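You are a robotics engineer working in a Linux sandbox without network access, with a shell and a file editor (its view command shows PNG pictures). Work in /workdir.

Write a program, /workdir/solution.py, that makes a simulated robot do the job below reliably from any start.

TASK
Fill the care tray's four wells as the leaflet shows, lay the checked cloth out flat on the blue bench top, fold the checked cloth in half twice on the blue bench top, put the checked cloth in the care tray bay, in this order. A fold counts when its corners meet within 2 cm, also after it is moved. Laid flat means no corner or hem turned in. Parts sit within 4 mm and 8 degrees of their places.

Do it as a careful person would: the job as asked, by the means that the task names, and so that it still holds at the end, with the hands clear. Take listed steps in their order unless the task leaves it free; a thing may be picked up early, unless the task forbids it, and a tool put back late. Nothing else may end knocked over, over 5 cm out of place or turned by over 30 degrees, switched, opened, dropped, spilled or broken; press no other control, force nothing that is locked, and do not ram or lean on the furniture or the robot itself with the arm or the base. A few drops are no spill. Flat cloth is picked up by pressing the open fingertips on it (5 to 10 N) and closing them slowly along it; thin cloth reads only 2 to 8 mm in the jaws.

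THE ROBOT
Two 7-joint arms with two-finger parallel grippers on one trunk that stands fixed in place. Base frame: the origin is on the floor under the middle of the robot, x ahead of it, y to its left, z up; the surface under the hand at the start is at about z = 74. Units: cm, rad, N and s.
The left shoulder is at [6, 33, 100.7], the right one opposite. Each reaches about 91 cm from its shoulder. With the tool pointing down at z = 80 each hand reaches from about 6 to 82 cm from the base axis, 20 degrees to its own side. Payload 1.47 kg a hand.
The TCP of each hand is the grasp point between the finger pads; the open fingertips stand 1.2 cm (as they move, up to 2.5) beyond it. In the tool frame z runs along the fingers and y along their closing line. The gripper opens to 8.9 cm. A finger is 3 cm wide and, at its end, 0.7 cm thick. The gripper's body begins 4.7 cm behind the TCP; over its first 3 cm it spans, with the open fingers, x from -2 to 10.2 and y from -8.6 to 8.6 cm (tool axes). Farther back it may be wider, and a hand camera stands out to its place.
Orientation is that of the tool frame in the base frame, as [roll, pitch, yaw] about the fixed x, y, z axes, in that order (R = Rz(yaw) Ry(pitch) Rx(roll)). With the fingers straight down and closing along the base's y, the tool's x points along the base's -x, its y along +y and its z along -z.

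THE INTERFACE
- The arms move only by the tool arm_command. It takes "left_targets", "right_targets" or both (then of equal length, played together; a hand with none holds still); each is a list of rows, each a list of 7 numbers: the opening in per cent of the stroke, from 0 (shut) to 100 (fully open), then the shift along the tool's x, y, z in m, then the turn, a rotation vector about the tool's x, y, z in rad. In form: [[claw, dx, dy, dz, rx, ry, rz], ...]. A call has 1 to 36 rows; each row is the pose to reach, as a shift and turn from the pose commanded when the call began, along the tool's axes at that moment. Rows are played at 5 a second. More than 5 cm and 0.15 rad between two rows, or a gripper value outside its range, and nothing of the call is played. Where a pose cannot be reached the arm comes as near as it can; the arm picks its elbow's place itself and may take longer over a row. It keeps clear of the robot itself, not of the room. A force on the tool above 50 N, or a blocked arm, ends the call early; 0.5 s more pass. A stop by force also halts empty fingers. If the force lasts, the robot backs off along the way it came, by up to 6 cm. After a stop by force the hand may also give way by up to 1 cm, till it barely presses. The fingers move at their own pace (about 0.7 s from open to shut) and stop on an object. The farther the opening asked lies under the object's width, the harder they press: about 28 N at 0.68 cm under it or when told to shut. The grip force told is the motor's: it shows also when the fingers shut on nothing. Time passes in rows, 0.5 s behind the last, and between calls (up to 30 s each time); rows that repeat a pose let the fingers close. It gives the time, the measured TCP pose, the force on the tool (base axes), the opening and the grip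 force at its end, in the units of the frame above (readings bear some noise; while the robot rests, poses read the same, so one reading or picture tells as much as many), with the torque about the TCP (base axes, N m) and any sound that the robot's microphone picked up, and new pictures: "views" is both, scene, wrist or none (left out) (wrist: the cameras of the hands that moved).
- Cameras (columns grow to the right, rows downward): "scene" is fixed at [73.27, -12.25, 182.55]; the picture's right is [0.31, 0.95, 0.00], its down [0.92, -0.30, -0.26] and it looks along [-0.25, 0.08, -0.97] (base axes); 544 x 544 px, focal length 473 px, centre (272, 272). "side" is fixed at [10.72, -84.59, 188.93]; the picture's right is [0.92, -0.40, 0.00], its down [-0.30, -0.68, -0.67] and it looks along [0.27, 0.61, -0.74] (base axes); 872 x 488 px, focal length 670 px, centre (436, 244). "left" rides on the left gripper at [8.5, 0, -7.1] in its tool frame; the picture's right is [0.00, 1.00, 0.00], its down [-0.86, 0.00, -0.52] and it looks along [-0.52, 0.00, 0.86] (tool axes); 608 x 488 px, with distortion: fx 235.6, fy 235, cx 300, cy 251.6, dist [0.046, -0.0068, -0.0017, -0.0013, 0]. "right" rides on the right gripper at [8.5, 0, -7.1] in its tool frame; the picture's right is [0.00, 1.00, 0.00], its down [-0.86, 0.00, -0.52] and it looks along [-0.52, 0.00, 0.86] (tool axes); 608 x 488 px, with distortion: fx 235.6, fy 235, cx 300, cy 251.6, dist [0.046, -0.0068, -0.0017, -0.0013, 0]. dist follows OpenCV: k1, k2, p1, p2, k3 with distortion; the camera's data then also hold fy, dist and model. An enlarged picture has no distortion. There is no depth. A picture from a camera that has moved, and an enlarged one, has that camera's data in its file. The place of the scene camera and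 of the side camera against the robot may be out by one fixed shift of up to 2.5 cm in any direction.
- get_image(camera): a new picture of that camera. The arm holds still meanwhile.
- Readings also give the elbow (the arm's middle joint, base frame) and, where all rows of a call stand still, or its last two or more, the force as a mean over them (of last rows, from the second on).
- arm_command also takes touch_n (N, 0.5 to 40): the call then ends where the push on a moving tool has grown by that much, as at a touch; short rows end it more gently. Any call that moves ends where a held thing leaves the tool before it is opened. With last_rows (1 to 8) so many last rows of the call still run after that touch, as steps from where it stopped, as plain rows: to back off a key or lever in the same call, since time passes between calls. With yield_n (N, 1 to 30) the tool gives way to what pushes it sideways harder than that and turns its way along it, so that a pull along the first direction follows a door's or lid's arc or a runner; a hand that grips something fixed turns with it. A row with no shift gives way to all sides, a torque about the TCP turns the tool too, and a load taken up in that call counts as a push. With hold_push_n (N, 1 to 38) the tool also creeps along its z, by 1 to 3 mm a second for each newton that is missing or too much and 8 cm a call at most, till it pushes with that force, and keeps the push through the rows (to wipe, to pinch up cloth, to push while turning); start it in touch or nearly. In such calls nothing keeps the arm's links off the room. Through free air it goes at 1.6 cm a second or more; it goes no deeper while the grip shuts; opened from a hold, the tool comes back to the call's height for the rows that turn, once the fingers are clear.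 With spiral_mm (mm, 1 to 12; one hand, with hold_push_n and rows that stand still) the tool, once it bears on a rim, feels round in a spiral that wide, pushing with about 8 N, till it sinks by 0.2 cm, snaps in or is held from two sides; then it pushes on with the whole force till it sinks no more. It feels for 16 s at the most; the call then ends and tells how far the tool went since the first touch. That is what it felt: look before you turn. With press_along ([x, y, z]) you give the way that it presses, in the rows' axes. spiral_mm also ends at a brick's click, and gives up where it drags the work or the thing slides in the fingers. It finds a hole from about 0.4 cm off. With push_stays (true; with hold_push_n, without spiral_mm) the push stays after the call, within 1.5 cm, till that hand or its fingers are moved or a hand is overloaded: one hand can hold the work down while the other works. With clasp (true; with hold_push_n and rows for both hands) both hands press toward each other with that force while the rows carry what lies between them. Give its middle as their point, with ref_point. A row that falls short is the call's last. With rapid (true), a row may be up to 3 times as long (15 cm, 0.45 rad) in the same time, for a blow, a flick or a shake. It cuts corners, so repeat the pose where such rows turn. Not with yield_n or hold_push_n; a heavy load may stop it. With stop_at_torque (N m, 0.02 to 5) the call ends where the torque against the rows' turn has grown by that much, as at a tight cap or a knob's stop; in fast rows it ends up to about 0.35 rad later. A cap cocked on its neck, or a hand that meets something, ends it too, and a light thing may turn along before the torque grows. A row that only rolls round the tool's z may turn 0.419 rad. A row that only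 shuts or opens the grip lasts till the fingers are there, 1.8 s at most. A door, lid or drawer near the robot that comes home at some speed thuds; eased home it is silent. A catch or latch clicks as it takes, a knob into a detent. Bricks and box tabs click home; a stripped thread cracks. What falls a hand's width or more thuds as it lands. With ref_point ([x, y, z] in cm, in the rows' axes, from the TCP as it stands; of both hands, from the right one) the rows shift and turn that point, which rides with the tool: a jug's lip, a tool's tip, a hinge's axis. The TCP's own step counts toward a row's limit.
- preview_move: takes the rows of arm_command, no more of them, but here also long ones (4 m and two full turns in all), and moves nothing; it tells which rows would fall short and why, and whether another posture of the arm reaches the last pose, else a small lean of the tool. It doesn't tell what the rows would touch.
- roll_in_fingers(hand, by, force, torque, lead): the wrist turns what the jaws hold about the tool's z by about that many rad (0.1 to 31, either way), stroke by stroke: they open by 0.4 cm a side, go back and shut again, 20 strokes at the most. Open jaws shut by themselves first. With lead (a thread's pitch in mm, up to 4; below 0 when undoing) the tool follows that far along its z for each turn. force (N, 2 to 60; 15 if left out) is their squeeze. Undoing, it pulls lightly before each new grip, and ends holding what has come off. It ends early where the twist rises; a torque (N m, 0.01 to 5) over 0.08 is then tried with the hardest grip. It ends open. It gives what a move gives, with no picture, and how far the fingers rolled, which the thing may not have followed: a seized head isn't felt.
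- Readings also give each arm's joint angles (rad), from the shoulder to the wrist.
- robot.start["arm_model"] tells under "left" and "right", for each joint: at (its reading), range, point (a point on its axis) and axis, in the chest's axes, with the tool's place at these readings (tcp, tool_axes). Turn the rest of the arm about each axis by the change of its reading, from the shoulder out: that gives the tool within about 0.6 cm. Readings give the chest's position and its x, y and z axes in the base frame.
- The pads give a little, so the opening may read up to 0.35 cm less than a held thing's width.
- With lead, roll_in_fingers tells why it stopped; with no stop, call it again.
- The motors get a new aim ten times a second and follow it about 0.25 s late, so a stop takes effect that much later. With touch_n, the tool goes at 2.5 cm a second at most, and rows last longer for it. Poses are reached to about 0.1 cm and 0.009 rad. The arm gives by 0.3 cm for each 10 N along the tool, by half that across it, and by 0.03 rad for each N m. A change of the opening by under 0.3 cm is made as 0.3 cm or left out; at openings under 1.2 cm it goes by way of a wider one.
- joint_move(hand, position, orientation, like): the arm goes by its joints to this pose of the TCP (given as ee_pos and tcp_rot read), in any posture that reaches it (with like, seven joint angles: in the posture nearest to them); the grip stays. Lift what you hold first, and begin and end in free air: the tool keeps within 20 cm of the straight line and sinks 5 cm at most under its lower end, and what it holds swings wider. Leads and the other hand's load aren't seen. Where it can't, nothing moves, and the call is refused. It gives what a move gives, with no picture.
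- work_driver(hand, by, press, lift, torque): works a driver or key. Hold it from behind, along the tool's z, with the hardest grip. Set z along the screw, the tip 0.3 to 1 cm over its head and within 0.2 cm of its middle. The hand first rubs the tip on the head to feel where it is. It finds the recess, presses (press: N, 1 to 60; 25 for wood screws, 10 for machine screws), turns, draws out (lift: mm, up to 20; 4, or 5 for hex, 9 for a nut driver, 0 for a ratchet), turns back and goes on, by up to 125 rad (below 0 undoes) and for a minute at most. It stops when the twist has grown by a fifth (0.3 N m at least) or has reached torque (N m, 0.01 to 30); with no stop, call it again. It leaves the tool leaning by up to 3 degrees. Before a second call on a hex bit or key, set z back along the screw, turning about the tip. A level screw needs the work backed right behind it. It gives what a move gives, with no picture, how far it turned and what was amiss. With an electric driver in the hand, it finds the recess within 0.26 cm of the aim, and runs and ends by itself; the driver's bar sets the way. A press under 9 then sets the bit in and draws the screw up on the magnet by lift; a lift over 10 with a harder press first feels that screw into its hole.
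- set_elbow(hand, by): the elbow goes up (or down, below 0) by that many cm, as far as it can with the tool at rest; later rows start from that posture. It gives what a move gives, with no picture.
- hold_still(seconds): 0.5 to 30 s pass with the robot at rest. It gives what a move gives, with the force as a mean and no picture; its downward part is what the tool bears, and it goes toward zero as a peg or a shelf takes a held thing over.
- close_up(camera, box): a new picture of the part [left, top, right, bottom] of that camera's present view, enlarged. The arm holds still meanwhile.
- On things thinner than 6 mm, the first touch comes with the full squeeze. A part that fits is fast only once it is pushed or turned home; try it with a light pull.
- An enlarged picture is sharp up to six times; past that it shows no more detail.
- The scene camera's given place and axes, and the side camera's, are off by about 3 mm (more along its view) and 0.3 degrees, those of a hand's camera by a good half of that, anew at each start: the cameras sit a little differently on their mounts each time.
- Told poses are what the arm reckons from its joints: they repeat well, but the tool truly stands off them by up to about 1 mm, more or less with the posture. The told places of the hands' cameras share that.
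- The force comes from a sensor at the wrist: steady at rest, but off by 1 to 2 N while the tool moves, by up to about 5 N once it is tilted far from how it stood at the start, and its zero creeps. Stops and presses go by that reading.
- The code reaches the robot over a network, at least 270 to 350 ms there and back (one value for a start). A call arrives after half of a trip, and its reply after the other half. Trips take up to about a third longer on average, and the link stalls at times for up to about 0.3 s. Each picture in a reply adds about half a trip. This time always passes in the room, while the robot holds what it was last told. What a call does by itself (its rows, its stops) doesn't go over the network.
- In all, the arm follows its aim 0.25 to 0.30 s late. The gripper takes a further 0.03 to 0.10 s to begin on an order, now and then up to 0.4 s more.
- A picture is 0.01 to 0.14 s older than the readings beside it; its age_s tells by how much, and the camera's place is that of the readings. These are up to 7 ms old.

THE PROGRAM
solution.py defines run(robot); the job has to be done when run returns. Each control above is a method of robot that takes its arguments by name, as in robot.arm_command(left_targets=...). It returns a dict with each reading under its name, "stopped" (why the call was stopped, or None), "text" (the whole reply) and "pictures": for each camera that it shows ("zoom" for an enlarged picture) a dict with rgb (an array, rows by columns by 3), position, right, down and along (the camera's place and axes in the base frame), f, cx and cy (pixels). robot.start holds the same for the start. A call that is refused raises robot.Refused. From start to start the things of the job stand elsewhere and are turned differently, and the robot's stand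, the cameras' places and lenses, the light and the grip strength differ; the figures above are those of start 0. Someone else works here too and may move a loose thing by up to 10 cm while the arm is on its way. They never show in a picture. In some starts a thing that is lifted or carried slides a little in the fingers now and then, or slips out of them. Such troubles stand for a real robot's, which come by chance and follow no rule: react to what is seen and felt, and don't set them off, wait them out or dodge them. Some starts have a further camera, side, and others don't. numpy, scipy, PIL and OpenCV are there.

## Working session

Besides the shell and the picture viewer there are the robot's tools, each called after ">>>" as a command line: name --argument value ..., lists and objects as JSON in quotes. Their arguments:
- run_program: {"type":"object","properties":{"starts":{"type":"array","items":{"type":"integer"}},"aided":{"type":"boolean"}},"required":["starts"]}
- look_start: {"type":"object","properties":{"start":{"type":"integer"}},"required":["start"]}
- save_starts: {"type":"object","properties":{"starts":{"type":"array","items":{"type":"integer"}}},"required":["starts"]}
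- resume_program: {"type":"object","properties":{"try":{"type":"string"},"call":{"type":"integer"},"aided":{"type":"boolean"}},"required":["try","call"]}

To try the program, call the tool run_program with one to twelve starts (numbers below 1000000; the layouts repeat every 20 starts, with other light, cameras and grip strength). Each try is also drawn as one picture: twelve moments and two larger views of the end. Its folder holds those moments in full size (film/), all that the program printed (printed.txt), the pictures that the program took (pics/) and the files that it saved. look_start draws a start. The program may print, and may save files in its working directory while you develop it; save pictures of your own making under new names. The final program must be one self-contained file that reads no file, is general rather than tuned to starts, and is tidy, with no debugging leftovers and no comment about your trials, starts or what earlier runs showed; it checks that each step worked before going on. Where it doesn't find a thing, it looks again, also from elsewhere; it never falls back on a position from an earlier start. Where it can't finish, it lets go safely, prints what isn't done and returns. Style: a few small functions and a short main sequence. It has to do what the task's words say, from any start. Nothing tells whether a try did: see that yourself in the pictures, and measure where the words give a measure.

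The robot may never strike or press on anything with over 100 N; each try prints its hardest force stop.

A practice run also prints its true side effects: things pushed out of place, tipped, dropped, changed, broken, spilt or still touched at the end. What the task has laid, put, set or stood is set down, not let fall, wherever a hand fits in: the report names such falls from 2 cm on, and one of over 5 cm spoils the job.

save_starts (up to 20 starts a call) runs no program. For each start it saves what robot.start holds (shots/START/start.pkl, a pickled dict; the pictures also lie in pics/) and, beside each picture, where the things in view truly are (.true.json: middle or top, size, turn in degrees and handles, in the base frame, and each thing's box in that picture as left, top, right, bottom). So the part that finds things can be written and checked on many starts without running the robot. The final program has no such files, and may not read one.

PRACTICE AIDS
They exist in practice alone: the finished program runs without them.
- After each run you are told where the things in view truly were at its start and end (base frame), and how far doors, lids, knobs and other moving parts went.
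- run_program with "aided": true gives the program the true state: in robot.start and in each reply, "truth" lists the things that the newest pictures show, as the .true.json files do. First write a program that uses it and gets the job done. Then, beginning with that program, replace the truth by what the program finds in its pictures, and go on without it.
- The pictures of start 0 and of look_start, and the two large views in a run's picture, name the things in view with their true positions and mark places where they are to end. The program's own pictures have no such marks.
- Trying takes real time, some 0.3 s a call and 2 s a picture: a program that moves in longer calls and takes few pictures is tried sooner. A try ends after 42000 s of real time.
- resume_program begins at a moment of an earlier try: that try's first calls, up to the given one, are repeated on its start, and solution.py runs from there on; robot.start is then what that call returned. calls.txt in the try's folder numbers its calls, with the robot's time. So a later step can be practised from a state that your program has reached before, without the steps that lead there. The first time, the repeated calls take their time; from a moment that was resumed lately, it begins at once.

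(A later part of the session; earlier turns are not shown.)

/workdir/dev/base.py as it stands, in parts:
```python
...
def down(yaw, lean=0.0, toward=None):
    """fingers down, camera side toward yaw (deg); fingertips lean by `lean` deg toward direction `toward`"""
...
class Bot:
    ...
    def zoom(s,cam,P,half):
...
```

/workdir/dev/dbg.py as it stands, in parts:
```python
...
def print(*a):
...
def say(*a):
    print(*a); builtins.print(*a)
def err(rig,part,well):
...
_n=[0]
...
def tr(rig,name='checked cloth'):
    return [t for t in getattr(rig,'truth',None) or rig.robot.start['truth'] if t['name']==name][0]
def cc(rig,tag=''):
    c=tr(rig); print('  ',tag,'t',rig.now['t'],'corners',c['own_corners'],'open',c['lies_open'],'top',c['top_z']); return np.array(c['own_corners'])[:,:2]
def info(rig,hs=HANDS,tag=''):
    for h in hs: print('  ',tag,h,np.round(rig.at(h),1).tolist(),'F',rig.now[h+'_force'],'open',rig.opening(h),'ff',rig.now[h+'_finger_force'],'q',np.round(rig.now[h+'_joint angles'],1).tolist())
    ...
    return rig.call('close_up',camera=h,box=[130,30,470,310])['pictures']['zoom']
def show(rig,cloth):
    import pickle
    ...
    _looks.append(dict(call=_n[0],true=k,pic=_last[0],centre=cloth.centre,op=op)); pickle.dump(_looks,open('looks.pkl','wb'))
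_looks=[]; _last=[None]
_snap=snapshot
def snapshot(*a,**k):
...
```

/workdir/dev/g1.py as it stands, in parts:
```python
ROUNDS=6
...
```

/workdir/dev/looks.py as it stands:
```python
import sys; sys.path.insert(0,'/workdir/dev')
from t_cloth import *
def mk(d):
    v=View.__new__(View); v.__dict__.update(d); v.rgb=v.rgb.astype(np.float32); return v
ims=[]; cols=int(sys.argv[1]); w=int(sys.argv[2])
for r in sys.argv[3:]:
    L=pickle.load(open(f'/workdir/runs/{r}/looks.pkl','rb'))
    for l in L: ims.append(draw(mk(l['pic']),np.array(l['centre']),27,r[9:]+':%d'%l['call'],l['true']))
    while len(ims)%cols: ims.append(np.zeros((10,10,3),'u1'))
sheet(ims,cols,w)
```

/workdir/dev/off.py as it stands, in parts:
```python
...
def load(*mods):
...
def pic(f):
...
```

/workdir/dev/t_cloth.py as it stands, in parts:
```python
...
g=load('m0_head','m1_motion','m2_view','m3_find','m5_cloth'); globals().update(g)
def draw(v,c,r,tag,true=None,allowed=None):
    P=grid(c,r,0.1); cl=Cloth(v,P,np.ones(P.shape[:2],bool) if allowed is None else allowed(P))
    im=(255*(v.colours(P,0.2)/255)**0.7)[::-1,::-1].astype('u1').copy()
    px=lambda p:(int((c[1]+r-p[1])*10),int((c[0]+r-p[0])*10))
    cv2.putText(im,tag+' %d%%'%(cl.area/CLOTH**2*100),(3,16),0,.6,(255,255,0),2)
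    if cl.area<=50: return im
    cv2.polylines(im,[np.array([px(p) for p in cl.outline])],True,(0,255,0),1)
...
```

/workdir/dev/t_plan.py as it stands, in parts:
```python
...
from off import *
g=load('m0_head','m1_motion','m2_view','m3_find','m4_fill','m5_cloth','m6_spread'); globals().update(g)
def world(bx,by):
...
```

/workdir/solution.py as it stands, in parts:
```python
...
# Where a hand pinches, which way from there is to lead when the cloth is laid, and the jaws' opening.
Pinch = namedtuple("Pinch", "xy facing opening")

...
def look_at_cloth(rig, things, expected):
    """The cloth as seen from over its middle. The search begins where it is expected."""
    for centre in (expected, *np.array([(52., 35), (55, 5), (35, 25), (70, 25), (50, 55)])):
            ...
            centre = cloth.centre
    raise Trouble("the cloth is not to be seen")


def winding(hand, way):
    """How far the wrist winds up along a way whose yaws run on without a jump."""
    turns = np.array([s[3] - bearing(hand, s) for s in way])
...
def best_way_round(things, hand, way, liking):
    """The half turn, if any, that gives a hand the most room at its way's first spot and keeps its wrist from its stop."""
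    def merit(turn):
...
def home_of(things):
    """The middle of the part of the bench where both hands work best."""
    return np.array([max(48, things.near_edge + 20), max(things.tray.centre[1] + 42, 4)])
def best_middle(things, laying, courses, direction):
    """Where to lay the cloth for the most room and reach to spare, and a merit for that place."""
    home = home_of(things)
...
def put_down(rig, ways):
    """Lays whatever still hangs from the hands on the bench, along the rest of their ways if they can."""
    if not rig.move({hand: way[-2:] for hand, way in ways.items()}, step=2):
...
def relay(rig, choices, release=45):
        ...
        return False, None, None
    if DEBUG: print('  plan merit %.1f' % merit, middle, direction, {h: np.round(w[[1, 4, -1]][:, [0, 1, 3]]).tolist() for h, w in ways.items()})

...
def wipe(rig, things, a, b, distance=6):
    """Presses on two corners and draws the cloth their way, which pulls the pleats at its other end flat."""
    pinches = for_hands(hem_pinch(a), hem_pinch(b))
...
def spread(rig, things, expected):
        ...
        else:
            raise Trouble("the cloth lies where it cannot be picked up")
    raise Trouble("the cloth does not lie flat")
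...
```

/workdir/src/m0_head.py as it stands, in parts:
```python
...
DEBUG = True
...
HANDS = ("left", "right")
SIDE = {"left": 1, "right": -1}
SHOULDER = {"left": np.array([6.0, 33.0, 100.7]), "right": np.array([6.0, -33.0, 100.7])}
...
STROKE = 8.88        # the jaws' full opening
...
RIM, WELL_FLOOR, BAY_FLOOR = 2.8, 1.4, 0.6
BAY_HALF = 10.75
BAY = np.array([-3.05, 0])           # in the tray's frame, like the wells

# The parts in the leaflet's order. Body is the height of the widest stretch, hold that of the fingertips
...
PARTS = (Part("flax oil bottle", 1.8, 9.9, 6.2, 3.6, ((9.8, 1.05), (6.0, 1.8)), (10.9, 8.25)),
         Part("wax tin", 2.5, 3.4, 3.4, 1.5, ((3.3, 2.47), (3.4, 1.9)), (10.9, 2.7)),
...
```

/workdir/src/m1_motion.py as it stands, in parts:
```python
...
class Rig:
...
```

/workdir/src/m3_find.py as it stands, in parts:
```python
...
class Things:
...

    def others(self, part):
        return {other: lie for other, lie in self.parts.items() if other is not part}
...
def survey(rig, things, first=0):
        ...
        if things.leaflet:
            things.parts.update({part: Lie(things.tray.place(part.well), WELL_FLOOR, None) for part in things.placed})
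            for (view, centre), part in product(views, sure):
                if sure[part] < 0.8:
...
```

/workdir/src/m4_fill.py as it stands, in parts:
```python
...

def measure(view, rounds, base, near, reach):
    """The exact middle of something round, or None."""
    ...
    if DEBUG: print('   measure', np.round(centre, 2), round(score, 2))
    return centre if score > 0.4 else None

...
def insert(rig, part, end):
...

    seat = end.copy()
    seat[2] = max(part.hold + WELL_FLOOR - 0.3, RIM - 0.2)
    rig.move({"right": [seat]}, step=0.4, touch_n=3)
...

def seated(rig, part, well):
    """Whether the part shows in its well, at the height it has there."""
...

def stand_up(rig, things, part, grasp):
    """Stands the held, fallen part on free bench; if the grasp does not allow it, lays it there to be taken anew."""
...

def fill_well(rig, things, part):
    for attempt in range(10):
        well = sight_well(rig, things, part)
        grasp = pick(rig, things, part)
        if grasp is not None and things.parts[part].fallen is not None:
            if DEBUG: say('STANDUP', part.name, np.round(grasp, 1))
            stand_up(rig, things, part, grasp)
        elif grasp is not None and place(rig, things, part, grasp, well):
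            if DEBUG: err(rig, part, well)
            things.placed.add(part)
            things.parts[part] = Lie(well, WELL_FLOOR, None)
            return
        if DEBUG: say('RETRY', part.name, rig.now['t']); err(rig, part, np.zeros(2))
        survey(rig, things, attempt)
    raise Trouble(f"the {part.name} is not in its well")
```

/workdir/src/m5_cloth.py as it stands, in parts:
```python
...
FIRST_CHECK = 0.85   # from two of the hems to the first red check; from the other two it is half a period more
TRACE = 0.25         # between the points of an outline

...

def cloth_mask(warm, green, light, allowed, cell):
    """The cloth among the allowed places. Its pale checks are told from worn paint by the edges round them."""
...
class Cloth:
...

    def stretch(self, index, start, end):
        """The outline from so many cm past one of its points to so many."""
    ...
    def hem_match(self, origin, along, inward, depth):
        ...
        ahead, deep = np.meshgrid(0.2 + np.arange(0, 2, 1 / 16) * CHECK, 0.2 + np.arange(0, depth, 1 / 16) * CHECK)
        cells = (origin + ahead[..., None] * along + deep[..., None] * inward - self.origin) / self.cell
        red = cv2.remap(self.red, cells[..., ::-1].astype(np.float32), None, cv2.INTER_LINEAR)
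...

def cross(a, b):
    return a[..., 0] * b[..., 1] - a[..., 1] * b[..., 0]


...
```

View /workdir/view/a.png

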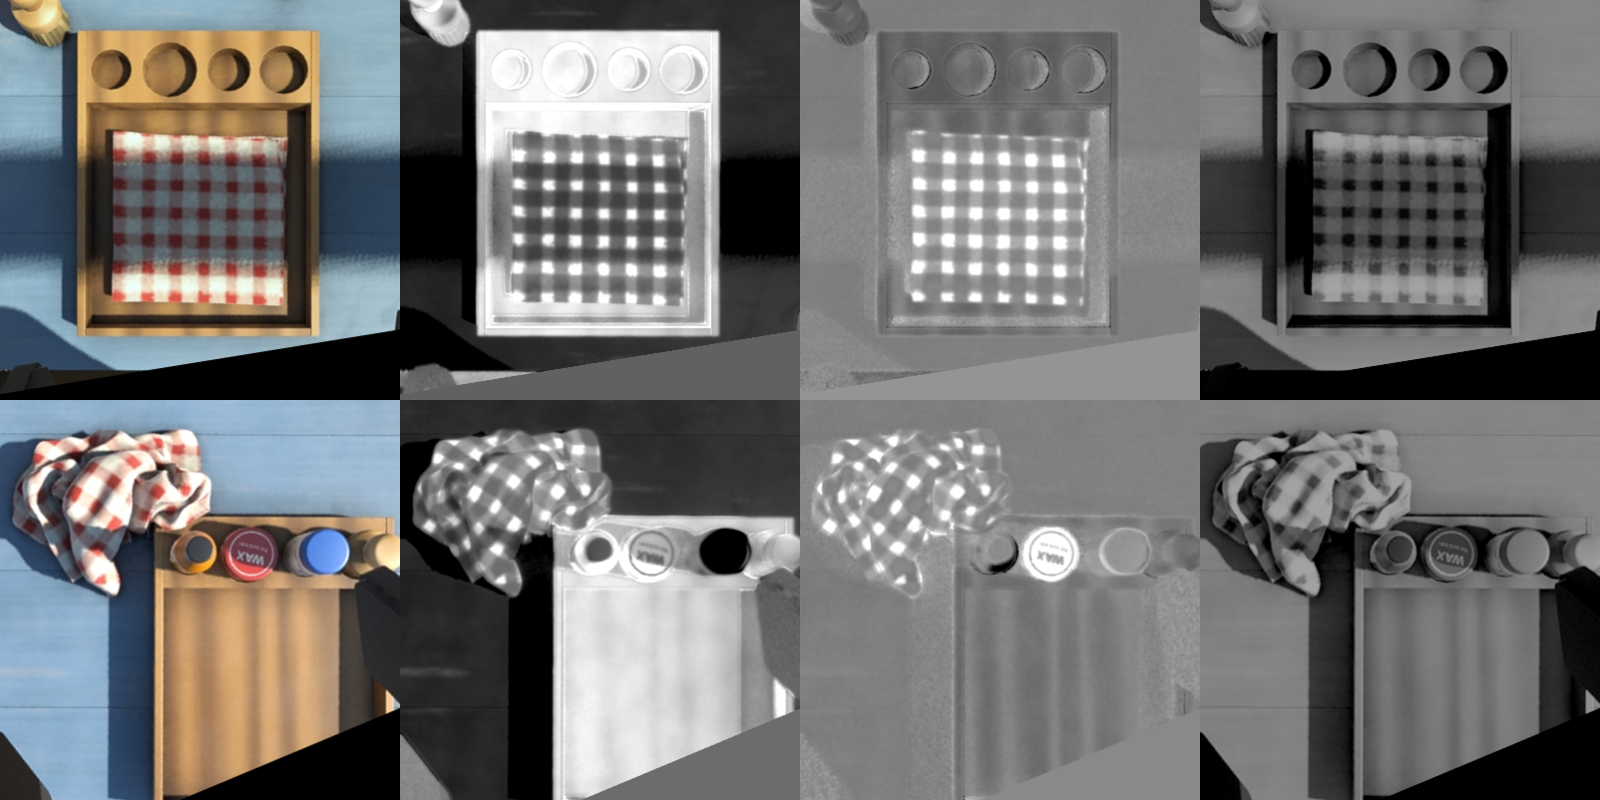

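```bash
cd /workdir && cp -r src src_038 && python - <<'EOF'
import re
def sub(f,a,b,n=1):
    s=open(f).read(); assert s.count(a)>=1,(f,a); open(f,'w').write(s.replace(a,b) if n==0 else s.replace(a,b,n))
f='src/m3_find.py'
sub(f,'''    def others(self, part):''','''    def note_placed(self, parts):
        self.placed |= set(parts)
        self.parts.update({part: Lie(self.tray.place(part.well), WELL_FLOOR, None) for part in self.placed})

    def others(self, part):''')
sub(f,'''            things.parts.update({part: Lie(things.tray.place(part.well), WELL_FLOOR, None) for part in things.placed})
''','''            things.note_placed([])
''')
f='src/m4_fill.py'
s=open(f).read()
a=s.index('def seated('); b=s.index('def stand_up(')
s=s[:a]+'''def seated(rig, things, parts):
    """Which of some parts stand in their wells. Only at that height do two views of a part agree."""
    wells = {part: things.tray.place(part.well) for part in parts}
    middle, top = np.mean(list(wells.values()), axis=0), WELL_FLOOR + max(part.height for part in parts)
    yaw, seen = things.tray.turn - 90, []
    for aside in (6, -4):
        hover(rig, vantage(middle + aside * heading(yaw), 0, yaw, 80), top + HOVER)
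        view = snapshot(rig, "right", middle, 3 + 3 * len(parts), top / 2)
        seen.append([measure(view, part.rounds, WELL_FLOOR, wells[part], 1.2, 0.3) for part in parts])
    return [part for part, a, b in zip(parts, *seen) if a is not None and b is not None and length(a - b) < 0.3]


def place(rig, things, part, grasp, well):
    """Takes the held part to its well. True if it is seen to stand in there; else it goes back where it was."""
    yaw = things.tray.turn - 90
    end = spot(well, RIM + part.hold + 0.6, yaw, rig.grip["right"], (grasp[5:] @ heading(grasp[3])) * heading(yaw))
    if carry(rig, things, part, end) and insert(rig, part, end):
        grip_part(rig, part, False)
        left_at = rig.at("right")
        if seated(rig, things, [part]):
            return True
        hover(rig, left_at, WELL_FLOOR + part.height + 3)
        rig.move({"right": [left_at]}, step=0.5, touch_n=5)
        grip_part(rig, part, True)
    back = spot(grasp[:2], grasp[2] + 1.5, grasp[3], rig.grip["right"], grasp[5:])
    if holds(rig, part) and carry(rig, things, part, back):
        set_down(rig, part, 2)
    else:
        grip_part(rig, part, False)
    return False


'''+s[b:]
a=s.index('def fill_well(')
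s=s[:a]+'''def fill_well(rig, things, part):
    for attempt in range(10):
        well = sight_well(rig, things, part)
        grasp = pick(rig, things, part)
        if grasp is not None and things.parts[part].fallen is not None:
            if DEBUG: say('STANDUP', part.name)
            stand_up(rig, things, part, grasp)
        elif grasp is not None and place(rig, things, part, grasp, well):
            break
        if DEBUG: say('RETRY', part.name, rig.now['t']); err(rig, part, np.zeros(2))
        survey(rig, things, attempt)
        if part in things.handled and seated(rig, things, [part]):
            break
    else:
        raise Trouble(f"the {part.name} is not in its well")
    things.note_placed([part])
'''
s=s.replace('def measure(view, rounds, base, near, reach):','def measure(view, rounds, base, near, reach, to_beat=0.4):').replace('return centre if score > 0.4 else None','return centre if score > to_beat else None')
s=s.replace('''    seat = end.copy()
''','''    if DEBUG: err(rig, part, end[:2])
    seat = end.copy()
''')
open(f,'w').write(s)

f='src/m5_cloth.py'
s=open(f).read()
a=s.index('def cloth_mask('); b=s.index('    def stretch(')
s=s[:a]+'''def cloth_mask(warm, green, light, seen, on_tray, cell):
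    """The cloth among the places seen. Its pale checks are told from worn paint by the edges round them."""
    seen = ndimage.binary_erosion(seen, iterations=3)
    unlike = warm - 0.15 * light - green
    bench = seen & (unlike < 0.08)
    if bench.any():
        unlike += 0.6 * np.maximum(light - np.percentile(light[bench], 97), 0) * (warm > 0.1)
    unlike[on_tray] = np.minimum(unlike, 0.8 - warm - 2.5 * green)[on_tray]
    checked = seen & (disc_mean(seen & (green < -0.17) & (light > -2.2), 2.7, cell) > 0.005)
    marks = np.zeros(seen.shape, np.int32)
    marks[ndimage.binary_erosion(~checked | (unlike < 0.08), border_value=1)] = 1
    marks[ndimage.binary_erosion(checked & (unlike > 0.33), iterations=2)] = 2
    tones = np.dstack([np.minimum(unlike, 0.45), 0.4 * light, 0 * light])
    cv2.watershed(np.clip(128 + 150 * tones, 0, 255).astype(np.uint8), marks)
    mask = largest(disc_mean(marks == 2, 0.3, cell) > 0.4)
    return ndimage.binary_fill_holes(disc_mean(disc_mean(mask, 1, cell) > 0.001, 1, cell) > 0.999)


class Cloth:
    """The cloth's outline and checks, as one picture shows them."""

    def __init__(self, view, places, tray):
        height = 0.2 + BAY_FLOOR * (tray.distance(places) < 0)
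        warm, green, light = (cv2.GaussianBlur(tint, (0, 0), 1) for tint in view.tints(places, height))
        seen = (view.colours(places, height).max(2) > 0) & (tray.distance(places, BLOCK, BLOCK_HALF) > 0)
        self.places, self.cell = places, cell_of(places)
        self.red = (warm / 4 - green).astype(np.float32)
        mask = cloth_mask(warm, green, light, seen, tray.distance(places) < 1.5, self.cell)
        self.depth = ndimage.distance_transform_edt(mask) * self.cell
        self.share = mask.sum() * (self.cell / CLOTH) ** 2
        if self.share > SCRAP:
            self.centre = places[mask].mean(0)
            rim = max(cv2.findContours(mask.astype(np.uint8), cv2.RETR_EXTERNAL, cv2.CHAIN_APPROX_NONE)[0], key=len)
            rim = ndimage.gaussian_filter1d(places[rim[:, 0, 1], rim[:, 0, 0]], 2, axis=0, mode="wrap")
            run = np.r_[0, np.cumsum(np.linalg.norm(np.diff(rim, axis=0), axis=1))]
            self.outline = np.c_[tuple(np.interp(np.arange(0, run[-1], TRACE), run, values) for values in rim.T)]

    def inside(self, xy, depth):
        """The nearest place that lies so deep within the outline."""
        places = self.places[self.depth >= min(depth, self.depth.max())]
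        return places[np.argmin(np.linalg.norm(places - xy, axis=1))]

'''+s[b:]
s=s.replace('- self.origin)','- self.places[0, 0])')
s=s.replace('TRACE = 0.25 ','SCRAP = 0.05         # a patch under this share of the cloth is taken for something else\nTRACE = 0.25 ')
s=s.replace('''

def cross(a, b):''','''
    def lies_folded(self, times):
        """Whether the outline is that of the cloth lying flat, or folded in half so many times."""
        corners, gaps = self.oblong()
        sides = np.sort(np.linalg.norm(corners - np.roll(corners, 1, axis=0), axis=1))
        excess = sides - np.repeat([(CLOTH, CLOTH), (CLOTH / 2, CLOTH), (CLOTH / 2, CLOTH / 2)][times], 2)
        if times == 0:
            return self.share > 0.97 and excess.min() > -0.8 and gaps.max() < 0.9
        return self.share * 2 ** times > 0.92 and -1.3 < excess.min() and excess.max() < 1 and gaps.max() < 1.2


def cross(a, b):''')
open(f,'w').write(s)
f='src/m0_head.py'
sub(f,'''BAY_HALF = 10.75
BAY = np.array([-3.05, 0])           # in the tray's frame, like the wells
''','''BAY, BAY_HALF = np.array([-3.05, 0]), 10.75      # in the tray's frame, like the wells and the block they are in
BLOCK, BLOCK_HALF = np.array([11.2, 0]), np.array([3.4, 11.55])
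''')
EOF
cat > src/m6_spread.py <<'EOF'


# ---------------------------------------------------------------- lifting and laying the cloth

PARKED = {"left": spot((30, 52), 25, 40, 45), "right": spot((38, -42), 25, -15, 45)}

# Where a hand pinches, which way from there is to lead when the cloth is laid, and the jaws' opening.
Pinch = namedtuple("Pinch", "xy facing opening")

# A hand's way leads over the cloth, onto it, up, over to the laying's course, out to the full width and along it.
Plan = namedtuple("Plan", "merit ways middle direction laying")
OVER, ONTO, UP, HIGH, ACROSS, TAUT, READY = range(7)

# A manner of laying held cloth down. The course is that of the fingertips: how far ahead of the laid cloth's
# middle, how high, and how far the wrist leads. The cover is the bench that it takes: how far ahead and to each side.
# The jaws hold at least so much of it, and let it go by opening to so many per cent.
Laying = namedtuple("Laying", "course cover thickness release")
BY_TIP = Laying(((-23, 47, 0), (-23, 45, 0), (22, 3, 0), (24, 0.6, 0)), ((-26, 8), (0, 17), (27, 3)), 0.08, 45)
BY_HEM = Laying(((-23.5, 36, 0), (-23.5, 32, 0), (-10.5, 24, 0), (10.5, 4, 0), (13.5, 3, 0), (13.5, 0.4, 0)),
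                ((-23, 17), (0, 22), (17, 17)), 0.08, 45)
FOLDING = ((-15, 20, 0), (-15, 17, 0), (-7, 12.5, 10), (4, 2.3, 25), (7, 1.3, 25))
FIRST_FOLD = Laying(FOLDING, ((-13, 17), (9, 17)), 0.08, 30)
SECOND_FOLD = Laying(FOLDING, ((-13, 10), (9, 10)), 0.42, 30)


def park(rig, hand):
    if length(rig.at(hand)[:3] - PARKED[hand][:3]) > 3:
        rise(rig, hand, 18)
        rig.swing(hand, PARKED[hand]) or rig.move({hand: [PARKED[hand]]})


def look_at_cloth(rig, things, expected):
    """The cloth as seen from over its middle. The search begins where it is expected."""
    for centre in (expected, *np.array([(52., 35), (55, 5), things.tray.centre, (35, 25), (70, 25), (50, 55)])):
        for _ in range(3):
            hand, other = HANDS[::-1] if length(centre - SHOULDER["right"][:2]) < 78 else HANDS
            park(rig, other)
            rise(rig, hand, 18)
            outward = bearing(hand, centre)
            rig.swing(hand, vantage(centre - 9 * heading(outward), 35, outward, 100, 31))
            view = snapshot(rig, hand, centre, 32)
            things.note_bench(view, centre)
            cloth = Cloth(view, grid(centre, 32, 0.1), things.tray)
            if cloth.share <= SCRAP:
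                break
            if length(cloth.centre - centre) < 7:
                if DEBUG: show(rig, cloth, things)
                return cloth
            centre = cloth.centre
    raise Trouble("the cloth is not to be seen")


def winding(hand, way):
    """How far the wrist winds up along a way whose yaws run on without a jump."""
    turns = np.array([s[3] - bearing(hand, s) for s in way])
    return np.abs(turns - turns[0] + wrap(turns[0])).max()


def best_way_round(things, hand, way, liking):
    """The half turn, if any, that gives a hand the most room at its way's first spot and keeps its wrist from its stop."""
    def merit(turn):
        turned_way = way + [0, 0, 0, turn, 0, 0, 0]
        room = things.room(hand_points(reaching(hand, turned_way[0])))
        return min(room - 1, 0, (160 - winding(hand, turned_way)) / 4) - liking * turn / 180 - winding(hand, turned_way) / 1000

    turn = max((0, 180), key=merit)
    return turn, merit(turn)


def home_of(things):
    """The middle of the part of the bench where both hands work best."""
    return np.array([max(48, things.near_edge + 20), max(things.tray.centre[1] + 42, 4)])


def best_middle(things, laying, courses, direction):
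    """Where to lay the cloth for the most room and reach to spare, and a merit for that place."""
    home = home_of(things)
    middles = grid(home, 18, 1).reshape(-1, 2)
    cover = turned([(ahead, way * side) for ahead, side in laying.cover for way in (-1, 1)], direction)
    margins = [things.free_bench(middles[:, None] + cover).min(1) - 1]
    for hand, course in courses.items():
        for s in [*course[1:], *np.linspace(course[-3], course[-1], 4)[1:3]]:
            leaning = s.copy()
            leaning[5:] += (8 if s[2] < 5 else 30) * heading(bearing(hand, s[:2] + home))
            margins.append(0.6 * reach_left(hand, leaning, middles))
            if s[2] < 25:
                margins.append(things.room(hand_points(s) + np.c_[middles, np.zeros(len(middles))][:, None]) - 1)
    merits = np.minimum(np.min(margins, axis=0), 2) - 0.05 * np.linalg.norm(middles - home, axis=1)
    return middles[np.argmax(merits)], merits.max()


def reachable(things, hand, xy):
    return (reach_left(hand, spot(xy, 0, 0, 0, 18 * heading(bearing(hand, xy))))[0] > 0
            and xy[0] > things.near_edge + 1.5 and xy[1] < things.left_edge - 1.5)


def plans(things, pinches, laying, facing, directions, merit=0, width=None):
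    """Plans to pinch the cloth and lay it with its facing side toward each of some directions."""
    centre = np.mean([pinch.xy for pinch in pinches.values()], axis=0)
    span = np.ptp([pinch.xy @ heading(facing + 90) for pinch in pinches.values()])
    width = span if width is None else width
    height = min(laying.course[0][1], 20 if span else np.inf)
    for rank, direction in enumerate(directions):
        ways, worth = {}, merit - 0.15 * rank
        for hand, (xy, own, opening) in pinches.items():
            side = np.sign(round((xy - centre) @ heading(facing + 90)))
            yaw, aside = facing + 90 * side, side * max(14 - span / 2, 0) * heading(facing + 90)
            way = [spot(xy + aside, 16, yaw + wrap(own - facing), opening), spot(xy, 0.5, yaw + wrap(own - facing), opening),
                   spot(xy, 4, yaw + wrap(own - facing), 0), spot(xy, height, yaw, 0)]
            for apart, (ahead, high, lead) in [(min(span, width), laying.course[0])] + [(width, p) for p in laying.course]:
                way.append(spot(home_of(things) + turned((ahead, side * apart / 2), direction), high,
                                yaw + wrap(direction - facing), 0, -lead * heading(direction)))
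            way = np.array(way)
            turn, ease = best_way_round(things, hand, way[ONTO:], 0.4 * abs(side) + 9 * (0 < span < 24))
            way[:, 3] += turn
            way[ACROSS:, :2] -= home_of(things)
            ways[hand], worth = way, worth + ease
        middle, room = best_middle(things, laying, {hand: way[TAUT:] for hand, way in ways.items()}, direction)
        for way in ways.values():
            way[ACROSS:, :2] += middle
        if all(reachable(things, hand, way[ONTO, :2]) and winding(hand, way) < 170
               and things.room(hand_points(way[ONTO])) > 0 for hand, way in ways.items()):
            yield Plan(worth + room, ways, middle, direction, laying)


def pair_plans(things, a, b, laying, pair_angles, merit=0, width=None):
    """Plans for two pinches, either way round, that lay the cloth with the line from the right hand to the left
    at each of some angles."""
    for left, right in ((a, b), (b, a)):
        pair = angle_of(left.xy - right.xy)
        awkward = abs(wrap(pair - 90 - (bearing("left", left.xy) + bearing("right", right.xy)) / 2))
        across = 1 if wrap(pair - angle_of(heading(a.facing) + heading(b.facing))) > 0 else -1
        if awkward < 105:
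            yield from plans(things, {"left": left, "right": right}, laying, pair - 90 * across,
                             np.array(pair_angles) - 90 * across, merit - (awkward / 80) ** 2, width)


def first_possible(rig, choices):
    """The best of some plans that the arms can follow, with an idle hand out of the way, or None."""
    for plan in sorted(choices, key=lambda plan: -plan.merit)[:8]:
        for hand in set(HANDS) - set(plan.ways):
            park(rig, hand)
        if rig.can_move(plan.ways):
            if DEBUG: print('  plan merit %.1f' % plan.merit, plan.middle.round(), plan.direction, {h: np.round(w[[1, 4, -1]][:, [0, 1, 3]]).tolist() for h, w in plan.ways.items()})
            return plan
    return None


def holding(rig, hands, thickness=0.08):
    return all(rig.opening(hand) > thickness for hand in hands)


def pinch_up(rig, spots, thickness, pinned=(0, 0)):
    """Presses the open fingertips on the cloth and closes them along it. True if each hand then holds enough.

    The finger that lies toward pinned stays where it is, and the other one comes to it."""
    if not rig.move({hand: [s + [0, 0, 3, 0, 0, 0, 0]] for hand, s in spots.items()}):
        return False
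    rig.move({hand: [s] for hand, s in spots.items()}, step=0.5, touch_n=5)
    paths = {}
    for hand, s in spots.items():
        s = reaching(hand, s)
        paths[hand] = [spot(s[:2] + np.array(pinned) * (s[4] - grip) * STROKE / 200, rig.at(hand)[2], s[3], grip, s[5:])
                       for grip in [s[4]] * 5 + list(np.arange(s[4] - 7, 14, -7)) + [0] * 4]
    rig.play(paths, hold_push_n=6)
    rig.move({hand: [rig.shifted(hand, up=0.3)] for hand in spots}, rest=2)
    if DEBUG: info(rig, spots, 'pinch')
    return holding(rig, spots, thickness)


def let_go(rig, hands, opening=45):
    rig.move({hand: [rig.shifted(hand, grip=opening)] for hand in hands}, rest=1)
    rig.move({hand: [rig.shifted(hand, -8 * rig.pose(hand)[1][:2, 2], 8)] for hand in hands}, step=2)


def put_down(rig, ways):
    """Lays whatever still hangs from the hands on the bench, along the rest of their ways if they can."""
    if any(holding(rig, [hand]) for hand in ways):
        stage = READY if rig.at(next(iter(ways)))[2] > 15 else -2
        if not any(rig.move({hand: way[first:] for hand, way in ways.items()}, step=2) for first in (stage, -2)):
            for hand in ways:
                rig.move({hand: [rig.shifted(hand, up=1.5 - rig.at(hand)[2])]}, step=0.5, touch_n=5)
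    let_go(rig, ways)


def relay(rig, plan):
    """Pinches the cloth, lifts it and lays it down. Returns whether all went as planned, and where it now is."""
    ways = plan.ways

    def follow(first, last, **options):
        return rig.move({hand: way[first:last] for hand, way in ways.items()}, **options) and holding(rig, ways)

    follow(OVER, ONTO)
    if not pinch_up(rig, {hand: way[ONTO] for hand, way in ways.items()}, plan.laying.thickness):
        let_go(rig, ways)
        return False, np.mean([way[ONTO, :2] for way in ways.values()], axis=0)
    done = follow(UP, TAUT, step=2.5)
    if done and all(length(way[TAUT] - way[ACROSS]) > 0.2 for way in ways.values()):
        if not follow(TAUT, READY, step=0.4, touch_n=4):
            for hand, way in ways.items():
                way[TAUT:, :2] += rig.at(hand)[:2] - way[TAUT, :2] + 0.7 * unit(way[ACROSS, :2] - way[TAUT, :2])
    done = done and follow(READY, READY + 1, step=3, rest=3)
    if DEBUG: cc(rig, 'hang'); info(rig, ways)
    done = done and follow(READY + 1, None, step=2)
    if done:
        let_go(rig, ways, plan.laying.release)
    else:
        put_down(rig, ways)
    return done, plan.middle


# ---------------------------------------------------------------- spreading the cloth

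SQUARE_ON = (90, 75, 105, 60, 120)


def hem_pinch(hold, side_inset=1.7):
    return Pinch(hold.xy + 3.2 * hold.inward + side_inset * abs(hold.side) * hold.along, angle_of(-hold.inward), 45)


def hem_holds(cloth):
    """Pairs of holds on one hem, with their merit and the length of hem between them."""
    corners = [(index, cloth.corner(index)) for index, _ in cloth.tips()]
    corners = [(index, holds) for index, holds in corners if holds[0].sure > 0.55]
    for a, b in combinations([hold for _, holds in corners for hold in holds], 2):
        join = unit(b.xy - a.xy)
        fit = min(a.along @ join, -b.along @ join)
        if a.kind == b.kind and a.side != b.side and fit > 0 and 20 < length(b.xy - a.xy) < CLOTH + 1.5:
            same_face = cross(a.along, a.inward) * cross(b.along, b.inward) < 0
            yield 1 + a.sure + b.sure + fit - 2 * (not same_face), a, b, CLOTH - 0.2
    for index, holds in corners:
        for way, hold in zip((1, -1), holds):
            end, run = cloth.hem_end(index, way, hold.kind)
            if end and length(end.xy - hold.xy) > 17:
                yield hold.sure + run / CLOTH, hold, end, run


def hem_plans(things, cloth):
    """Plans to lift the cloth by one hem. Where corners may lie on each other, a deeper pinch takes the upper one."""
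    for merit, a, b, run in sorted(hem_holds(cloth), key=lambda pair: -pair[0]):
        inset = 5 if b.side and cloth.share < 0.58 else 1.7
        yield pair_plans(things, hem_pinch(a, inset), hem_pinch(b, inset), BY_HEM, SQUARE_ON, merit,
                         run - inset * (1 + abs(b.side)))


def edge_plans(things, cloth):
    """Plans to lift the cloth by the ends of a long side of its outline, so that all other folds fall open."""
    hull = cv2.approxPolyDP(cv2.convexHull(cloth.outline.astype(np.float32)), 2, True)[:, 0]
    for a, b in zip(hull, np.roll(hull, 1, axis=0)):
        ends = [cloth.inside(end, 2.5) for end in (a, b)]
        span, outward = length(ends[0] - ends[1]), angle_of(ends[0] - ends[1]) + 90
        outward += 180 * (heading(outward) @ (a + b - 2 * cloth.centre) < 0)
        if 16 < span < 40:
            yield from pair_plans(things, *(Pinch(end, outward, 45) for end in ends), BY_HEM, SQUARE_ON[:3],
                                  -abs(span - 27) / 5, min(span + 10, 38))


def tip_pinches(cloth):
    """Places to lift the cloth by one hand, the best first: true corners, other sharp points, its middle."""
    pinches = [(-9, Pinch(cloth.inside(cloth.centre, 4), facing, 50)) for facing in (0, 90)]
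    for index, angle in cloth.tips():
        xy, hold = cloth.outline[index], cloth.corner(index)[0]
        inward = unit(cloth.stretch(index, -4, 4).mean(0) - xy)
        pinch = hem_pinch(hold) if hold.sure > 0.55 else Pinch(xy + 3 * inward, angle_of(-inward), 50)
        pinches.append((2 * ramp(hold.sure, 0.5, 0.9) - angle / 100 - 0.02 * xy[0], pinch))
    return [pinch for _, pinch in sorted(pinches, key=lambda pair: -pair[0])]


def tip_plans(things, cloth):
    for pinch in tip_pinches(cloth):
        yield chain(*(plans(things, {hand: pinch}, BY_TIP, pinch.facing, (90, 70, 110, 270, 250, 290)) for hand in HANDS))


def wipe(rig, things, a, b, distance=6):
    """Presses on two corners and draws the cloth their way, which pulls the pleats at its other end flat."""
    pinches = dict(zip(HANDS, sorted((hem_pinch(a), hem_pinch(b)), key=lambda pinch: -pinch.xy[1])))
    pair = angle_of(pinches["left"].xy - pinches["right"].xy)
    outward = -unit(a.inward + b.inward)
    starts = {hand: spot(p.xy + 0.5 * outward, 0.4, pair + 90 - 90 * SIDE[hand], 45) for hand, p in pinches.items()}
    for hand, s in starts.items():
        s[3] += best_way_round(things, hand, np.array([s + np.r_[distance * outward, 0, 0, 0, 0, 0], s]), 0.4)[0]
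    if rig.move({hand: [s + [0, 0, 14, 0, 0, 0, 0], s] for hand, s in starts.items()}):
        pulls = {hand: np.r_[distance * outward + 0.5 * SIDE[hand] * heading(pair), 0, 0, 0, 0, 0] for hand in starts}
        rig.play({hand: [reaching(hand, s + share * pulls[hand]) for share in (0, 0, 0, 0.15, 0.3, 0.5, 0.7, 0.85, 1, 1)]
                  for hand, s in starts.items()}, hold_push_n=4)
        if DEBUG: info(rig, starts, 'wipe')
    rig.move({hand: [rig.shifted(hand, up=8)] for hand in starts}, step=3)
    return distance * outward


class Spreader:
    """Opens the cloth out step by step, and remembers what the last steps did."""

    def __init__(self):
        self.laid_toward, self.missed = None, []

    def is_new(self, plan):
        return not any(all(length(way[ONTO, :2] - xy) < 3 for way, xy in zip(plan.ways.values(), places))
                       for places in self.missed if len(places) == len(plan.ways))

    def step(self, rig, things, cloth):
        """Wipes or relays the cloth once, and returns where it then is."""
        laid_toward, self.laid_toward = self.laid_toward, None
        for _, a, b, _ in hem_holds(cloth) if laid_toward is not None and cloth.share > 0.86 else ():
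            if b.side and a.inward @ heading(laid_toward) > 0.8:
                if DEBUG: say('WIPE')
                return cloth.centre + wipe(rig, things, a, b)
        for kind, choices in enumerate(chain(hem_plans(things, cloth), [edge_plans(things, cloth)], tip_plans(things, cloth))):
            plan = first_possible(rig, filter(self.is_new, choices))
            if plan:
                done, xy = relay(rig, plan)
                if DEBUG: say(('TIP' if len(plan.ways) == 1 else 'HEM' if kind < len(list(hem_holds(cloth))) else 'EDGE') + ('' if done else ' FAILED'), plan.direction)
                self.laid_toward = plan.direction if done and plan.laying is BY_HEM else None
                self.missed = [] if done else self.missed[-2:] + [[way[ONTO, :2] for way in plan.ways.values()]]
                return xy
        raise Trouble("the cloth lies where it cannot be picked up")
EOF
cat > src/m7_fold.py <<'EOF'


# ---------------------------------------------------------------- folding the cloth and putting it away

def middle_lines(cloth):
    """The two lines that halve an oblong cloth, each by its ends, the shorter one first."""
    corners = cloth.oblong()[0]
    middles = (corners + np.roll(corners, 1, axis=0)) / 2
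    return sorted((middles[::2], middles[1::2]), key=lambda ends: length(ends[0] - ends[1]))


def fold_plans(things, lines, laying, inset, opening, pair_angles):
    for (a, b), turn in product(lines, (90, -90)):
        along = unit(b - a)
        pinches = (Pinch(xy, angle_of(along) + turn, opening) for xy in (a + inset * along, b - inset * along))
        yield from pair_plans(things, *pinches, laying, pair_angles)


def fold(rig, things, cloth, times):
    """Lifts the cloth by its middle line, so that its halves hang together, and lays it down.

    The first fold is laid at a slant, to leave both arms room at the short line of the second; the second is laid
    with its crease toward the robot. Returns where the cloth now is, or None if the arms cannot do it."""
    if times == 0:
        choices = fold_plans(things, middle_lines(cloth), FIRST_FOLD, 2, 45, (150, 30, 143, 37))
    else:
        choices = fold_plans(things, middle_lines(cloth)[:1], SECOND_FOLD, 1.75, 59, SQUARE_ON[:3])
        choices = [plan for plan in choices if heading(plan.direction)[0] < 0]
    plan = first_possible(rig, choices)
    if not plan:
        if DEBUG: say('NOFOLD')
        return None
    done, xy = relay(rig, plan)
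    if DEBUG: say('FOLD%d' % (times + 1) + ('' if done else ' FAILED'), plan.direction)
    return xy


def stow(rig, things, cloth):
    """Takes the folded cloth by the middle of its crease and lays it in the bay. True if it was set down there."""
    park(rig, "left")
    crease, opposite = min((ends[::way] for ends in middle_lines(cloth) for way in (1, -1)), key=lambda ends: ends[0, 0])
    outward = unit(crease - opposite)
    yaw, held = angle_of(outward) - 90, crease - 3 * outward
    grasp = spot(crease - outward, 0.9, yaw, 45, -5 * outward)
    survey(rig, things)
    rig.move({"right": [grasp + [0, 0, 15, 0, 0, 0, 0]]})
    if not pinch_up(rig, {"right": grasp}, 0.3, -outward):
        let_go(rig, ["right"])
        return False
    lift = [spot(held, 4, yaw, 0), spot(held - 7 * outward, 15, yaw, 0), spot(held - 7 * outward, 32, yaw, 0)]
    course = [spot(things.tray.place(BAY + (-0.6, ahead)), BAY_FLOOR + height, things.tray.turn, 0,
                   -lead * heading(things.tray.turn + 90))
              for ahead, height, lead in ((-16, 32, 0), (-16, 19, 0), (-8, 13.5, 0), (4, 2.5, 15), (6.5, 1.3, 20))]
    done = (rig.move({"right": lift + course[:2]}, step=2.5, rest=3) and holding(rig, ["right"])
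            and rig.move({"right": course[2:]}, step=2))
    if DEBUG: info(rig, ['right'], 'stow'); cc(rig)
    if not done and holding(rig, ["right"]):
        rise(rig, "right", 32)
        rig.move({"right": lift[::-1]}, step=2)
    let_go(rig, ["right"], 30)
    return done


def put_cloth_away(rig, things):
    """Looks at the cloth and does the next thing that it needs, till it lies folded in the bay."""
    spreader, expected, folds_made, stowed = Spreader(), np.array([52., 35]), 0, False
    for _ in range(ROUNDS):
        cloth = look_at_cloth(rig, things, expected)
        times = next((times for times in range(folds_made + 1) if cloth.lies_folded(times)), None)
        if times == 2 and stowed and things.tray.distance(cloth.outline, BAY, BAY_HALF).max() < 0.3:
            return
        expected, stowed = None, False
        if times == 2 and things.free_bench(cloth.outline).min() > 0:
            stowed = stow(rig, things, cloth)
            if DEBUG: say('STOW', stowed)
            expected = things.tray.place(BAY) if stowed else cloth.centre
        elif times in (0, 1):
            expected, folds_made = fold(rig, things, cloth, times), times + 1
        if expected is None:
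            expected, folds_made = spreader.step(rig, things, cloth), 0
    raise Trouble("the cloth does not lie folded in the bay")


# ---------------------------------------------------------------- the job

def fill_tray(rig, things):
    for part in PARTS:
        if part not in things.placed:
            fill_well(rig, things, part)


def run(robot):
    rig, things = Rig(robot), Things()
    try:
        park(rig, "left")
        survey(rig, things)
        calibrate(rig, things)
        fill_tray(rig, things)
        if DEBUG: say('filled', _n[0], rig.now['t'])
        put_cloth_away(rig, things)
        things.placed = set(seated(rig, things, PARTS))
        if DEBUG: say('SEATED', len(things.placed))
        fill_tray(rig, things)
        print("Done: the wells are filled and the folded cloth lies in the bay.")
    except Trouble as trouble:
        print("Not done:", trouble)
        if DEBUG: say('TROUBLE', trouble)
    for hand in HANDS:
        park(rig, hand)
EOF
python - <<'EOF'
s=open('/workdir/dev/dbg.py').read()
a=s.index('def show('); b=s.index('_looks=[]')
s=s[:a]+'''def mism(k):
    d=lambda i,j: length(k[i,:2]-k[j,:2])
    return min((max(d(0,1),d(2,3)),max(d(0,3),d(1,2)))), max(d(i,j) for i in range(4) for j in range(i))
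def show(rig,cloth,things):
    import pickle
    try: t=tr(rig); k=np.array(t['own_corners']); op=t['lies_open']
    except Exception: k=np.zeros((4,3)); op=None
    c,g=cloth.oblong(); m=mism(k)
    print('LOOK call',_n[0],'t',rig.now['t'],'area %.1f'%(100*cloth.share),'true',op,k.tolist(),'sides',np.linalg.norm(c-np.roll(c,1,0),axis=1).round(1),'gaps',g.round(1),'mism %.1f %.1f'%m)
    builtins.print('%d: %.0f%%'%(_n[0],100*cloth.share)+(' (%.1f)'%(m[1] if m[1]<5 else m[0]) if 0<m[0]<5 else ''),end=' ')
    _looks.append(dict(call=_n[0],true=k,pic=_last[0],centre=cloth.centre,op=op,tray=tuple(things.tray))); pickle.dump(_looks,open('looks.pkl','wb'))
'''+s[b:]
s=s.replace("    print(*a); builtins.print(*a)","    print(*a); builtins.print(*a,end='; ')")
s=s.replace("def cc(rig,tag=''):\n","def cc(rig,tag=''):\n    if 'truth' not in rig.robot.start: return\n")
open('/workdir/dev/dbg.py','w').write(s)
s=open('/workdir/dev/t_cloth.py').read()
s=s.replace("def draw(v,c,r,tag,true=None,allowed=None):","def draw(v,c,r,tag,true=None,tray=((0,-200),0)):").replace("Cloth(v,P,np.ones(P.shape[:2],bool) if allowed is None else allowed(P))","Cloth(v,P,Tray(np.array(tray[0]),tray[1]))").replace("cl.area/CLOTH**2*100","cl.share*100").replace("cl.area<=50","cl.share<=SCRAP")
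open('/workdir/dev/t_cloth.py','w').write(s)
s=open('/workdir/dev/looks.py').read()
s=s.replace("l['true']))","l['true'],l.get('tray',((0,-200),0))))")
open('/workdir/dev/looks.py','w').write(s)
EOF
cat dev/t_plan.py | head -20
cat > /tmp/a.py <<'EOF'
import sys,time; sys.path.insert(0,'/workdir/dev')
from t_cloth import *
g=load('m0_head','m1_motion','m2_view','m3_find','m4_fill','m5_cloth','m6_spread','m7_fold'); globals().update(g)
def mk(d):
    v=View.__new__(View); v.__dict__.update(d); v.rgb=v.rgb.astype(np.float32); return v
def world(bx,by):
    t=Things(); t.tray=Tray(np.array([bx-16.4,by-33.]),0); t.leaflet=(bx+13,by-8); t.near_edge=bx-34.8; t.left_edge=by+62; t.note_placed(PARTS); return t
B={0:(53,5),4:(68,10),8:(73,0),14:(58,-5),9:(68,5)}
for n in B:
    th=world(*B[n])
    for l in pickle.load(open(f'/workdir/runs/038_start{n}/looks.pkl','rb')):
        t0=time.time(); cl=Cloth(mk(l['pic']),grid(np.array(l['centre']),32,0.1),th.tray)
        P=sorted(edge_plans(th,cl),key=lambda p:-p.merit)
        H=[len(list(c)) for c in hem_plans(th,cl)]
        print(n,l['call'],'%.2f'%cl.share,H,len(P),P and ('%.1f'%P[0].merit,P[0].direction,[w[1,[0,1,3]].round().tolist() for w in P[0].ways.values()]),'%.1fs'%(time.time()-t0))
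P=sorted(fold_plans(th,middle_lines(cl),FIRST_FOLD,2,45,(150,30,143,37)),key=lambda p:-p.merit)
for p in P[:8]: print('%.1f'%p.merit,p.direction,p.middle.round(),[w[[1,-1]][:,[0,1,3]].round().tolist() for w in p.ways.values()])
f=sorted(glob.glob('/workdir/runs/028_start0/pics/*zoom.png'))[-1]; v=View(pic(f)); th=world(53,5)
cl=Cloth(v,grid(np.array([33.,-28]),32,.1),th.tray); c,gp=cl.oblong(); print(cl.share,np.linalg.norm(c-np.roll(c,1,0),axis=1),gp,cl.lies_folded(2))
EOF
python /tmp/a.py
```

```text
import sys,time; sys.path.insert(0,'/workdir/dev')
from off import *
g=load('m0_head','m1_motion','m2_view','m3_find','m4_fill','m5_cloth','m6_spread'); globals().update(g)
def world(bx,by):
    th=Things(); th.tray=Tray(np.array([bx-16.4,by-33.]),0); th.leaflet=(bx+12.5,by-4); th.near_edge=bx-34.5; th.left_edge=by+62
    th.parts={p:Lie(th.tray.place(p.well),WELL_FLOOR,None) for p in PARTS}; return th
for n in range(20):
    T=truth(n); z=zooms(n); th=Things(); th.note_bench(View(pic(z[0])),np.array([52,-25.])); a=th.near_edge; v=View(pic(z[1])); th.note_bench(v,v.eye[:2])
    b=T['blue bench top']; b=b.get('centre',b.get('top')); print(n,'%.1f %.1f %.1f'%(a-b[0]+34.5,th.near_edge-b[0]+34.5,th.left_edge-b[1]-62),end=' | ')
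print()
for bx,by in ((53,5),(53,-10),(68,10),(73,0)):
    th=world(bx,by); t0=time.time()
    def rep(tag,P):
        if not P: print(bx,by,tag,'NONE'); return
        m,w,mid,d=P[0]; print(bx,by,tag,len(P),'%.1f'%m,mid,d,{h:[int(length(reaching(h,s)[5:])) for s in w[h][3:]]+[round(w[h][1,3]),round(w[h][-1,3])] for h in w})
    rep('tip',plans(th,{'left':Pinch(np.array([45,30.]),180,50)},BY_TIP,(90,65,115,270,245,295)))
    for f in (0,180,120,60):
        c=np.array([bx-12,by+10.]); a,b=[Hold(c+turned((16.7,s*16.7),f),turned((0,-s),f),-heading(f),1,s,1) for s in (1,-1)]
        rep('hem %d'%f,hem_plans(th,a,b,29.8))
    print(time.time()-t0)
0 142 0.30 [] 0 [] 0.3s
0 157 0.59 [] 6 ('1.2', np.int64(0), [[47.0, 38.0, 113.0], [59.0, 12.0, -67.0]]) 3.5s
0 176 0.59 [] 3 ('1.2', np.int64(0), [[48.0, 38.0, 111.0], [59.0, 11.0, -69.0]]) 3.4s
0 195 0.58 [] 4 ('0.8', np.int64(0), [[56.0, 19.0, 89.0], [56.0, -4.0, -91.0]]) 2.6s
0 210 0.59 [] 4 ('0.7', np.int64(0), [[56.0, 19.0, 88.0], [56.0, -4.0, -92.0]]) 3.3s
0 227 0.58 [] 6 ('1.5', np.int64(180), [[39.0, 34.0, 94.0], [41.0, 7.0, 274.0]]) 2.5s
4 67 0.26 [] 0 [] 0.3s
4 84 0.28 [] 3 ('-0.9', np.int64(0), [[54.0, 40.0, 91.0], [55.0, 16.0, -89.0]]) 1.1s
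4 113 0.41 [] 3 ('-1.8', np.int64(0), [[62.0, 15.0, 107.0], [68.0, -4.0, -73.0]]) 1.1s
4 128 0.40 [] 3 ('0.0', np.int64(180), [[49.0, 40.0, 92.0], [49.0, 15.0, 272.0]]) 2.3s
4 149 0.19 [] 0 [] 0.3s
4 169 0.48 [] 3 ('-0.6', np.int64(180), [[54.0, 23.0, 92.0], [54.0, 0.0, 272.0]]) 1.7s
8 86 0.25 [] 0 [] 0.3s
8 107 0.38 [] 0 [] 2.2s
8 123 0.41 [] 3 ('-1.3', np.int64(0), [[66.0, 28.0, 76.0], [59.0, -2.0, -104.0]]) 1.1s
8 144 0.35 [] 6 ('-1.6', np.int64(180), [[49.0, 19.0, 109.0], [60.0, -13.0, 289.0]]) 2.3s
8 159 0.36 [] 6 ('-1.4', np.int64(180), [[59.0, 36.0, 71.0], [51.0, 14.0, 251.0]]) 2.3s
8 178 0.38 [] 6 ('-1.0', np.int64(0), [[63.0, 26.0, 95.0], [65.0, 2.0, -85.0]]) 2.1s
14 84 0.25 [] 0 [] 0.2s
14 106 0.33 [] 6 ('0.5', np.int64(0), [[52.0, 21.0, 75.0], [46.0, -0.0, -105.0]]) 2.9s
14 128 0.28 [] 3 ('0.5', np.int64(0), [[46.0, 25.0, 108.0], [53.0, 5.0, -72.0]]) 1.8s
14 148 0.40 [] 6 ('0.4', np.int64(0), [[46.0, 21.0, 106.0], [52.0, 1.0, -74.0]]) 5.1s
14 169 0.39 [] 3 ('1.5', np.int64(0), [[45.0, 22.0, 102.0], [51.0, -5.0, -78.0]]) 2.5s
14 183 0.42 [] 6 ('0.2', np.int64(0), [[48.0, 26.0, 108.0], [58.0, -6.0, -72.0]]) 4.4s
9 81 0.24 [] 0 [] 0.5s
9 99 0.38 [0] 6 ('-0.6', np.int64(180), [[53.0, 37.0, 72.0], [46.0, 16.0, 252.0]]) 7.1s
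9 120 0.53 [4] 6 ('0.5', np.int64(0), [[42.0, 26.0, 134.0], [61.0, 7.0, -46.0]]) 4.2s
9 137 0.81 [10, 10, 5, 10] 6 ('1.0', np.int64(180), [[46.0, 27.0, 90.0], [46.0, -0.0, 270.0]]) 19.5s
9 164 0.95 [5, 5, 10, 5, 0] 12 ('1.0', np.int64(180), [[37.0, 25.0, 89.0], [37.0, -2.0, 269.0]]) 14.4s
9 173 1.01 [5, 10, 0, 5, 5, 10, 0, 5, 10, 5, 5, 0, 10, 5] 12 ('0.9', np.int64(180), [[41.0, 26.0, 91.0], [41.0, -2.0, 271.0]]) 37.7s
1.1 120 [56. 14.] [[[55.0, 27.0, 91.0], [66.0, 27.0, 30.0]], [[55.0, -2.0, 451.0], [40.0, 13.0, 390.0]]]
0.9 127 [55. 14.] [[[55.0, 27.0, 91.0], [63.0, 28.0, 37.0]], [[55.0, -2.0, 451.0], [39.0, 11.0, 397.0]]]
-1.0 240 [54.  6.] [[[55.0, 27.0, 271.0], [38.0, 7.0, 330.0]], [[55.0, -2.0, 271.0], [64.0, -7.0, 330.0]]]
-1.0 233 [54.  7.] [[[55.0, 27.0, 271.0], [38.0, 10.0, 323.0]], [[55.0, -2.0, 271.0], [62.0, -7.0, 323.0]]]
-1.2 -60 [56. 32.] [[[55.0, 27.0, 91.0], [73.0, 33.0, 30.0]], [[55.0, -2.0, 91.0], [47.0, 19.0, 30.0]]]
-1.8 -53 [55. 22.] [[[55.0, 27.0, 91.0], [71.0, 25.0, 37.0]], [[55.0, -2.0, 91.0], [48.0, 8.0, 37.0]]]
-5.5 60 [51.  2.] [[[55.0, 27.0, 271.0], [42.0, 15.0, 330.0]], [[55.0, -2.0, -89.0], [68.0, 1.0, -30.0]]]
-5.7 53 [52.  2.] [[[55.0, 27.0, 271.0], [45.0, 16.0, 323.0]], [[55.0, -2.0, -89.0], [68.0, -1.0, -37.0]]]
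0.31346588260603203 [16.50169882 20.61697198 16.66943437 20.86021328] [1.18760417 1.44518731 0.27051294 1.7470391 ] False
```

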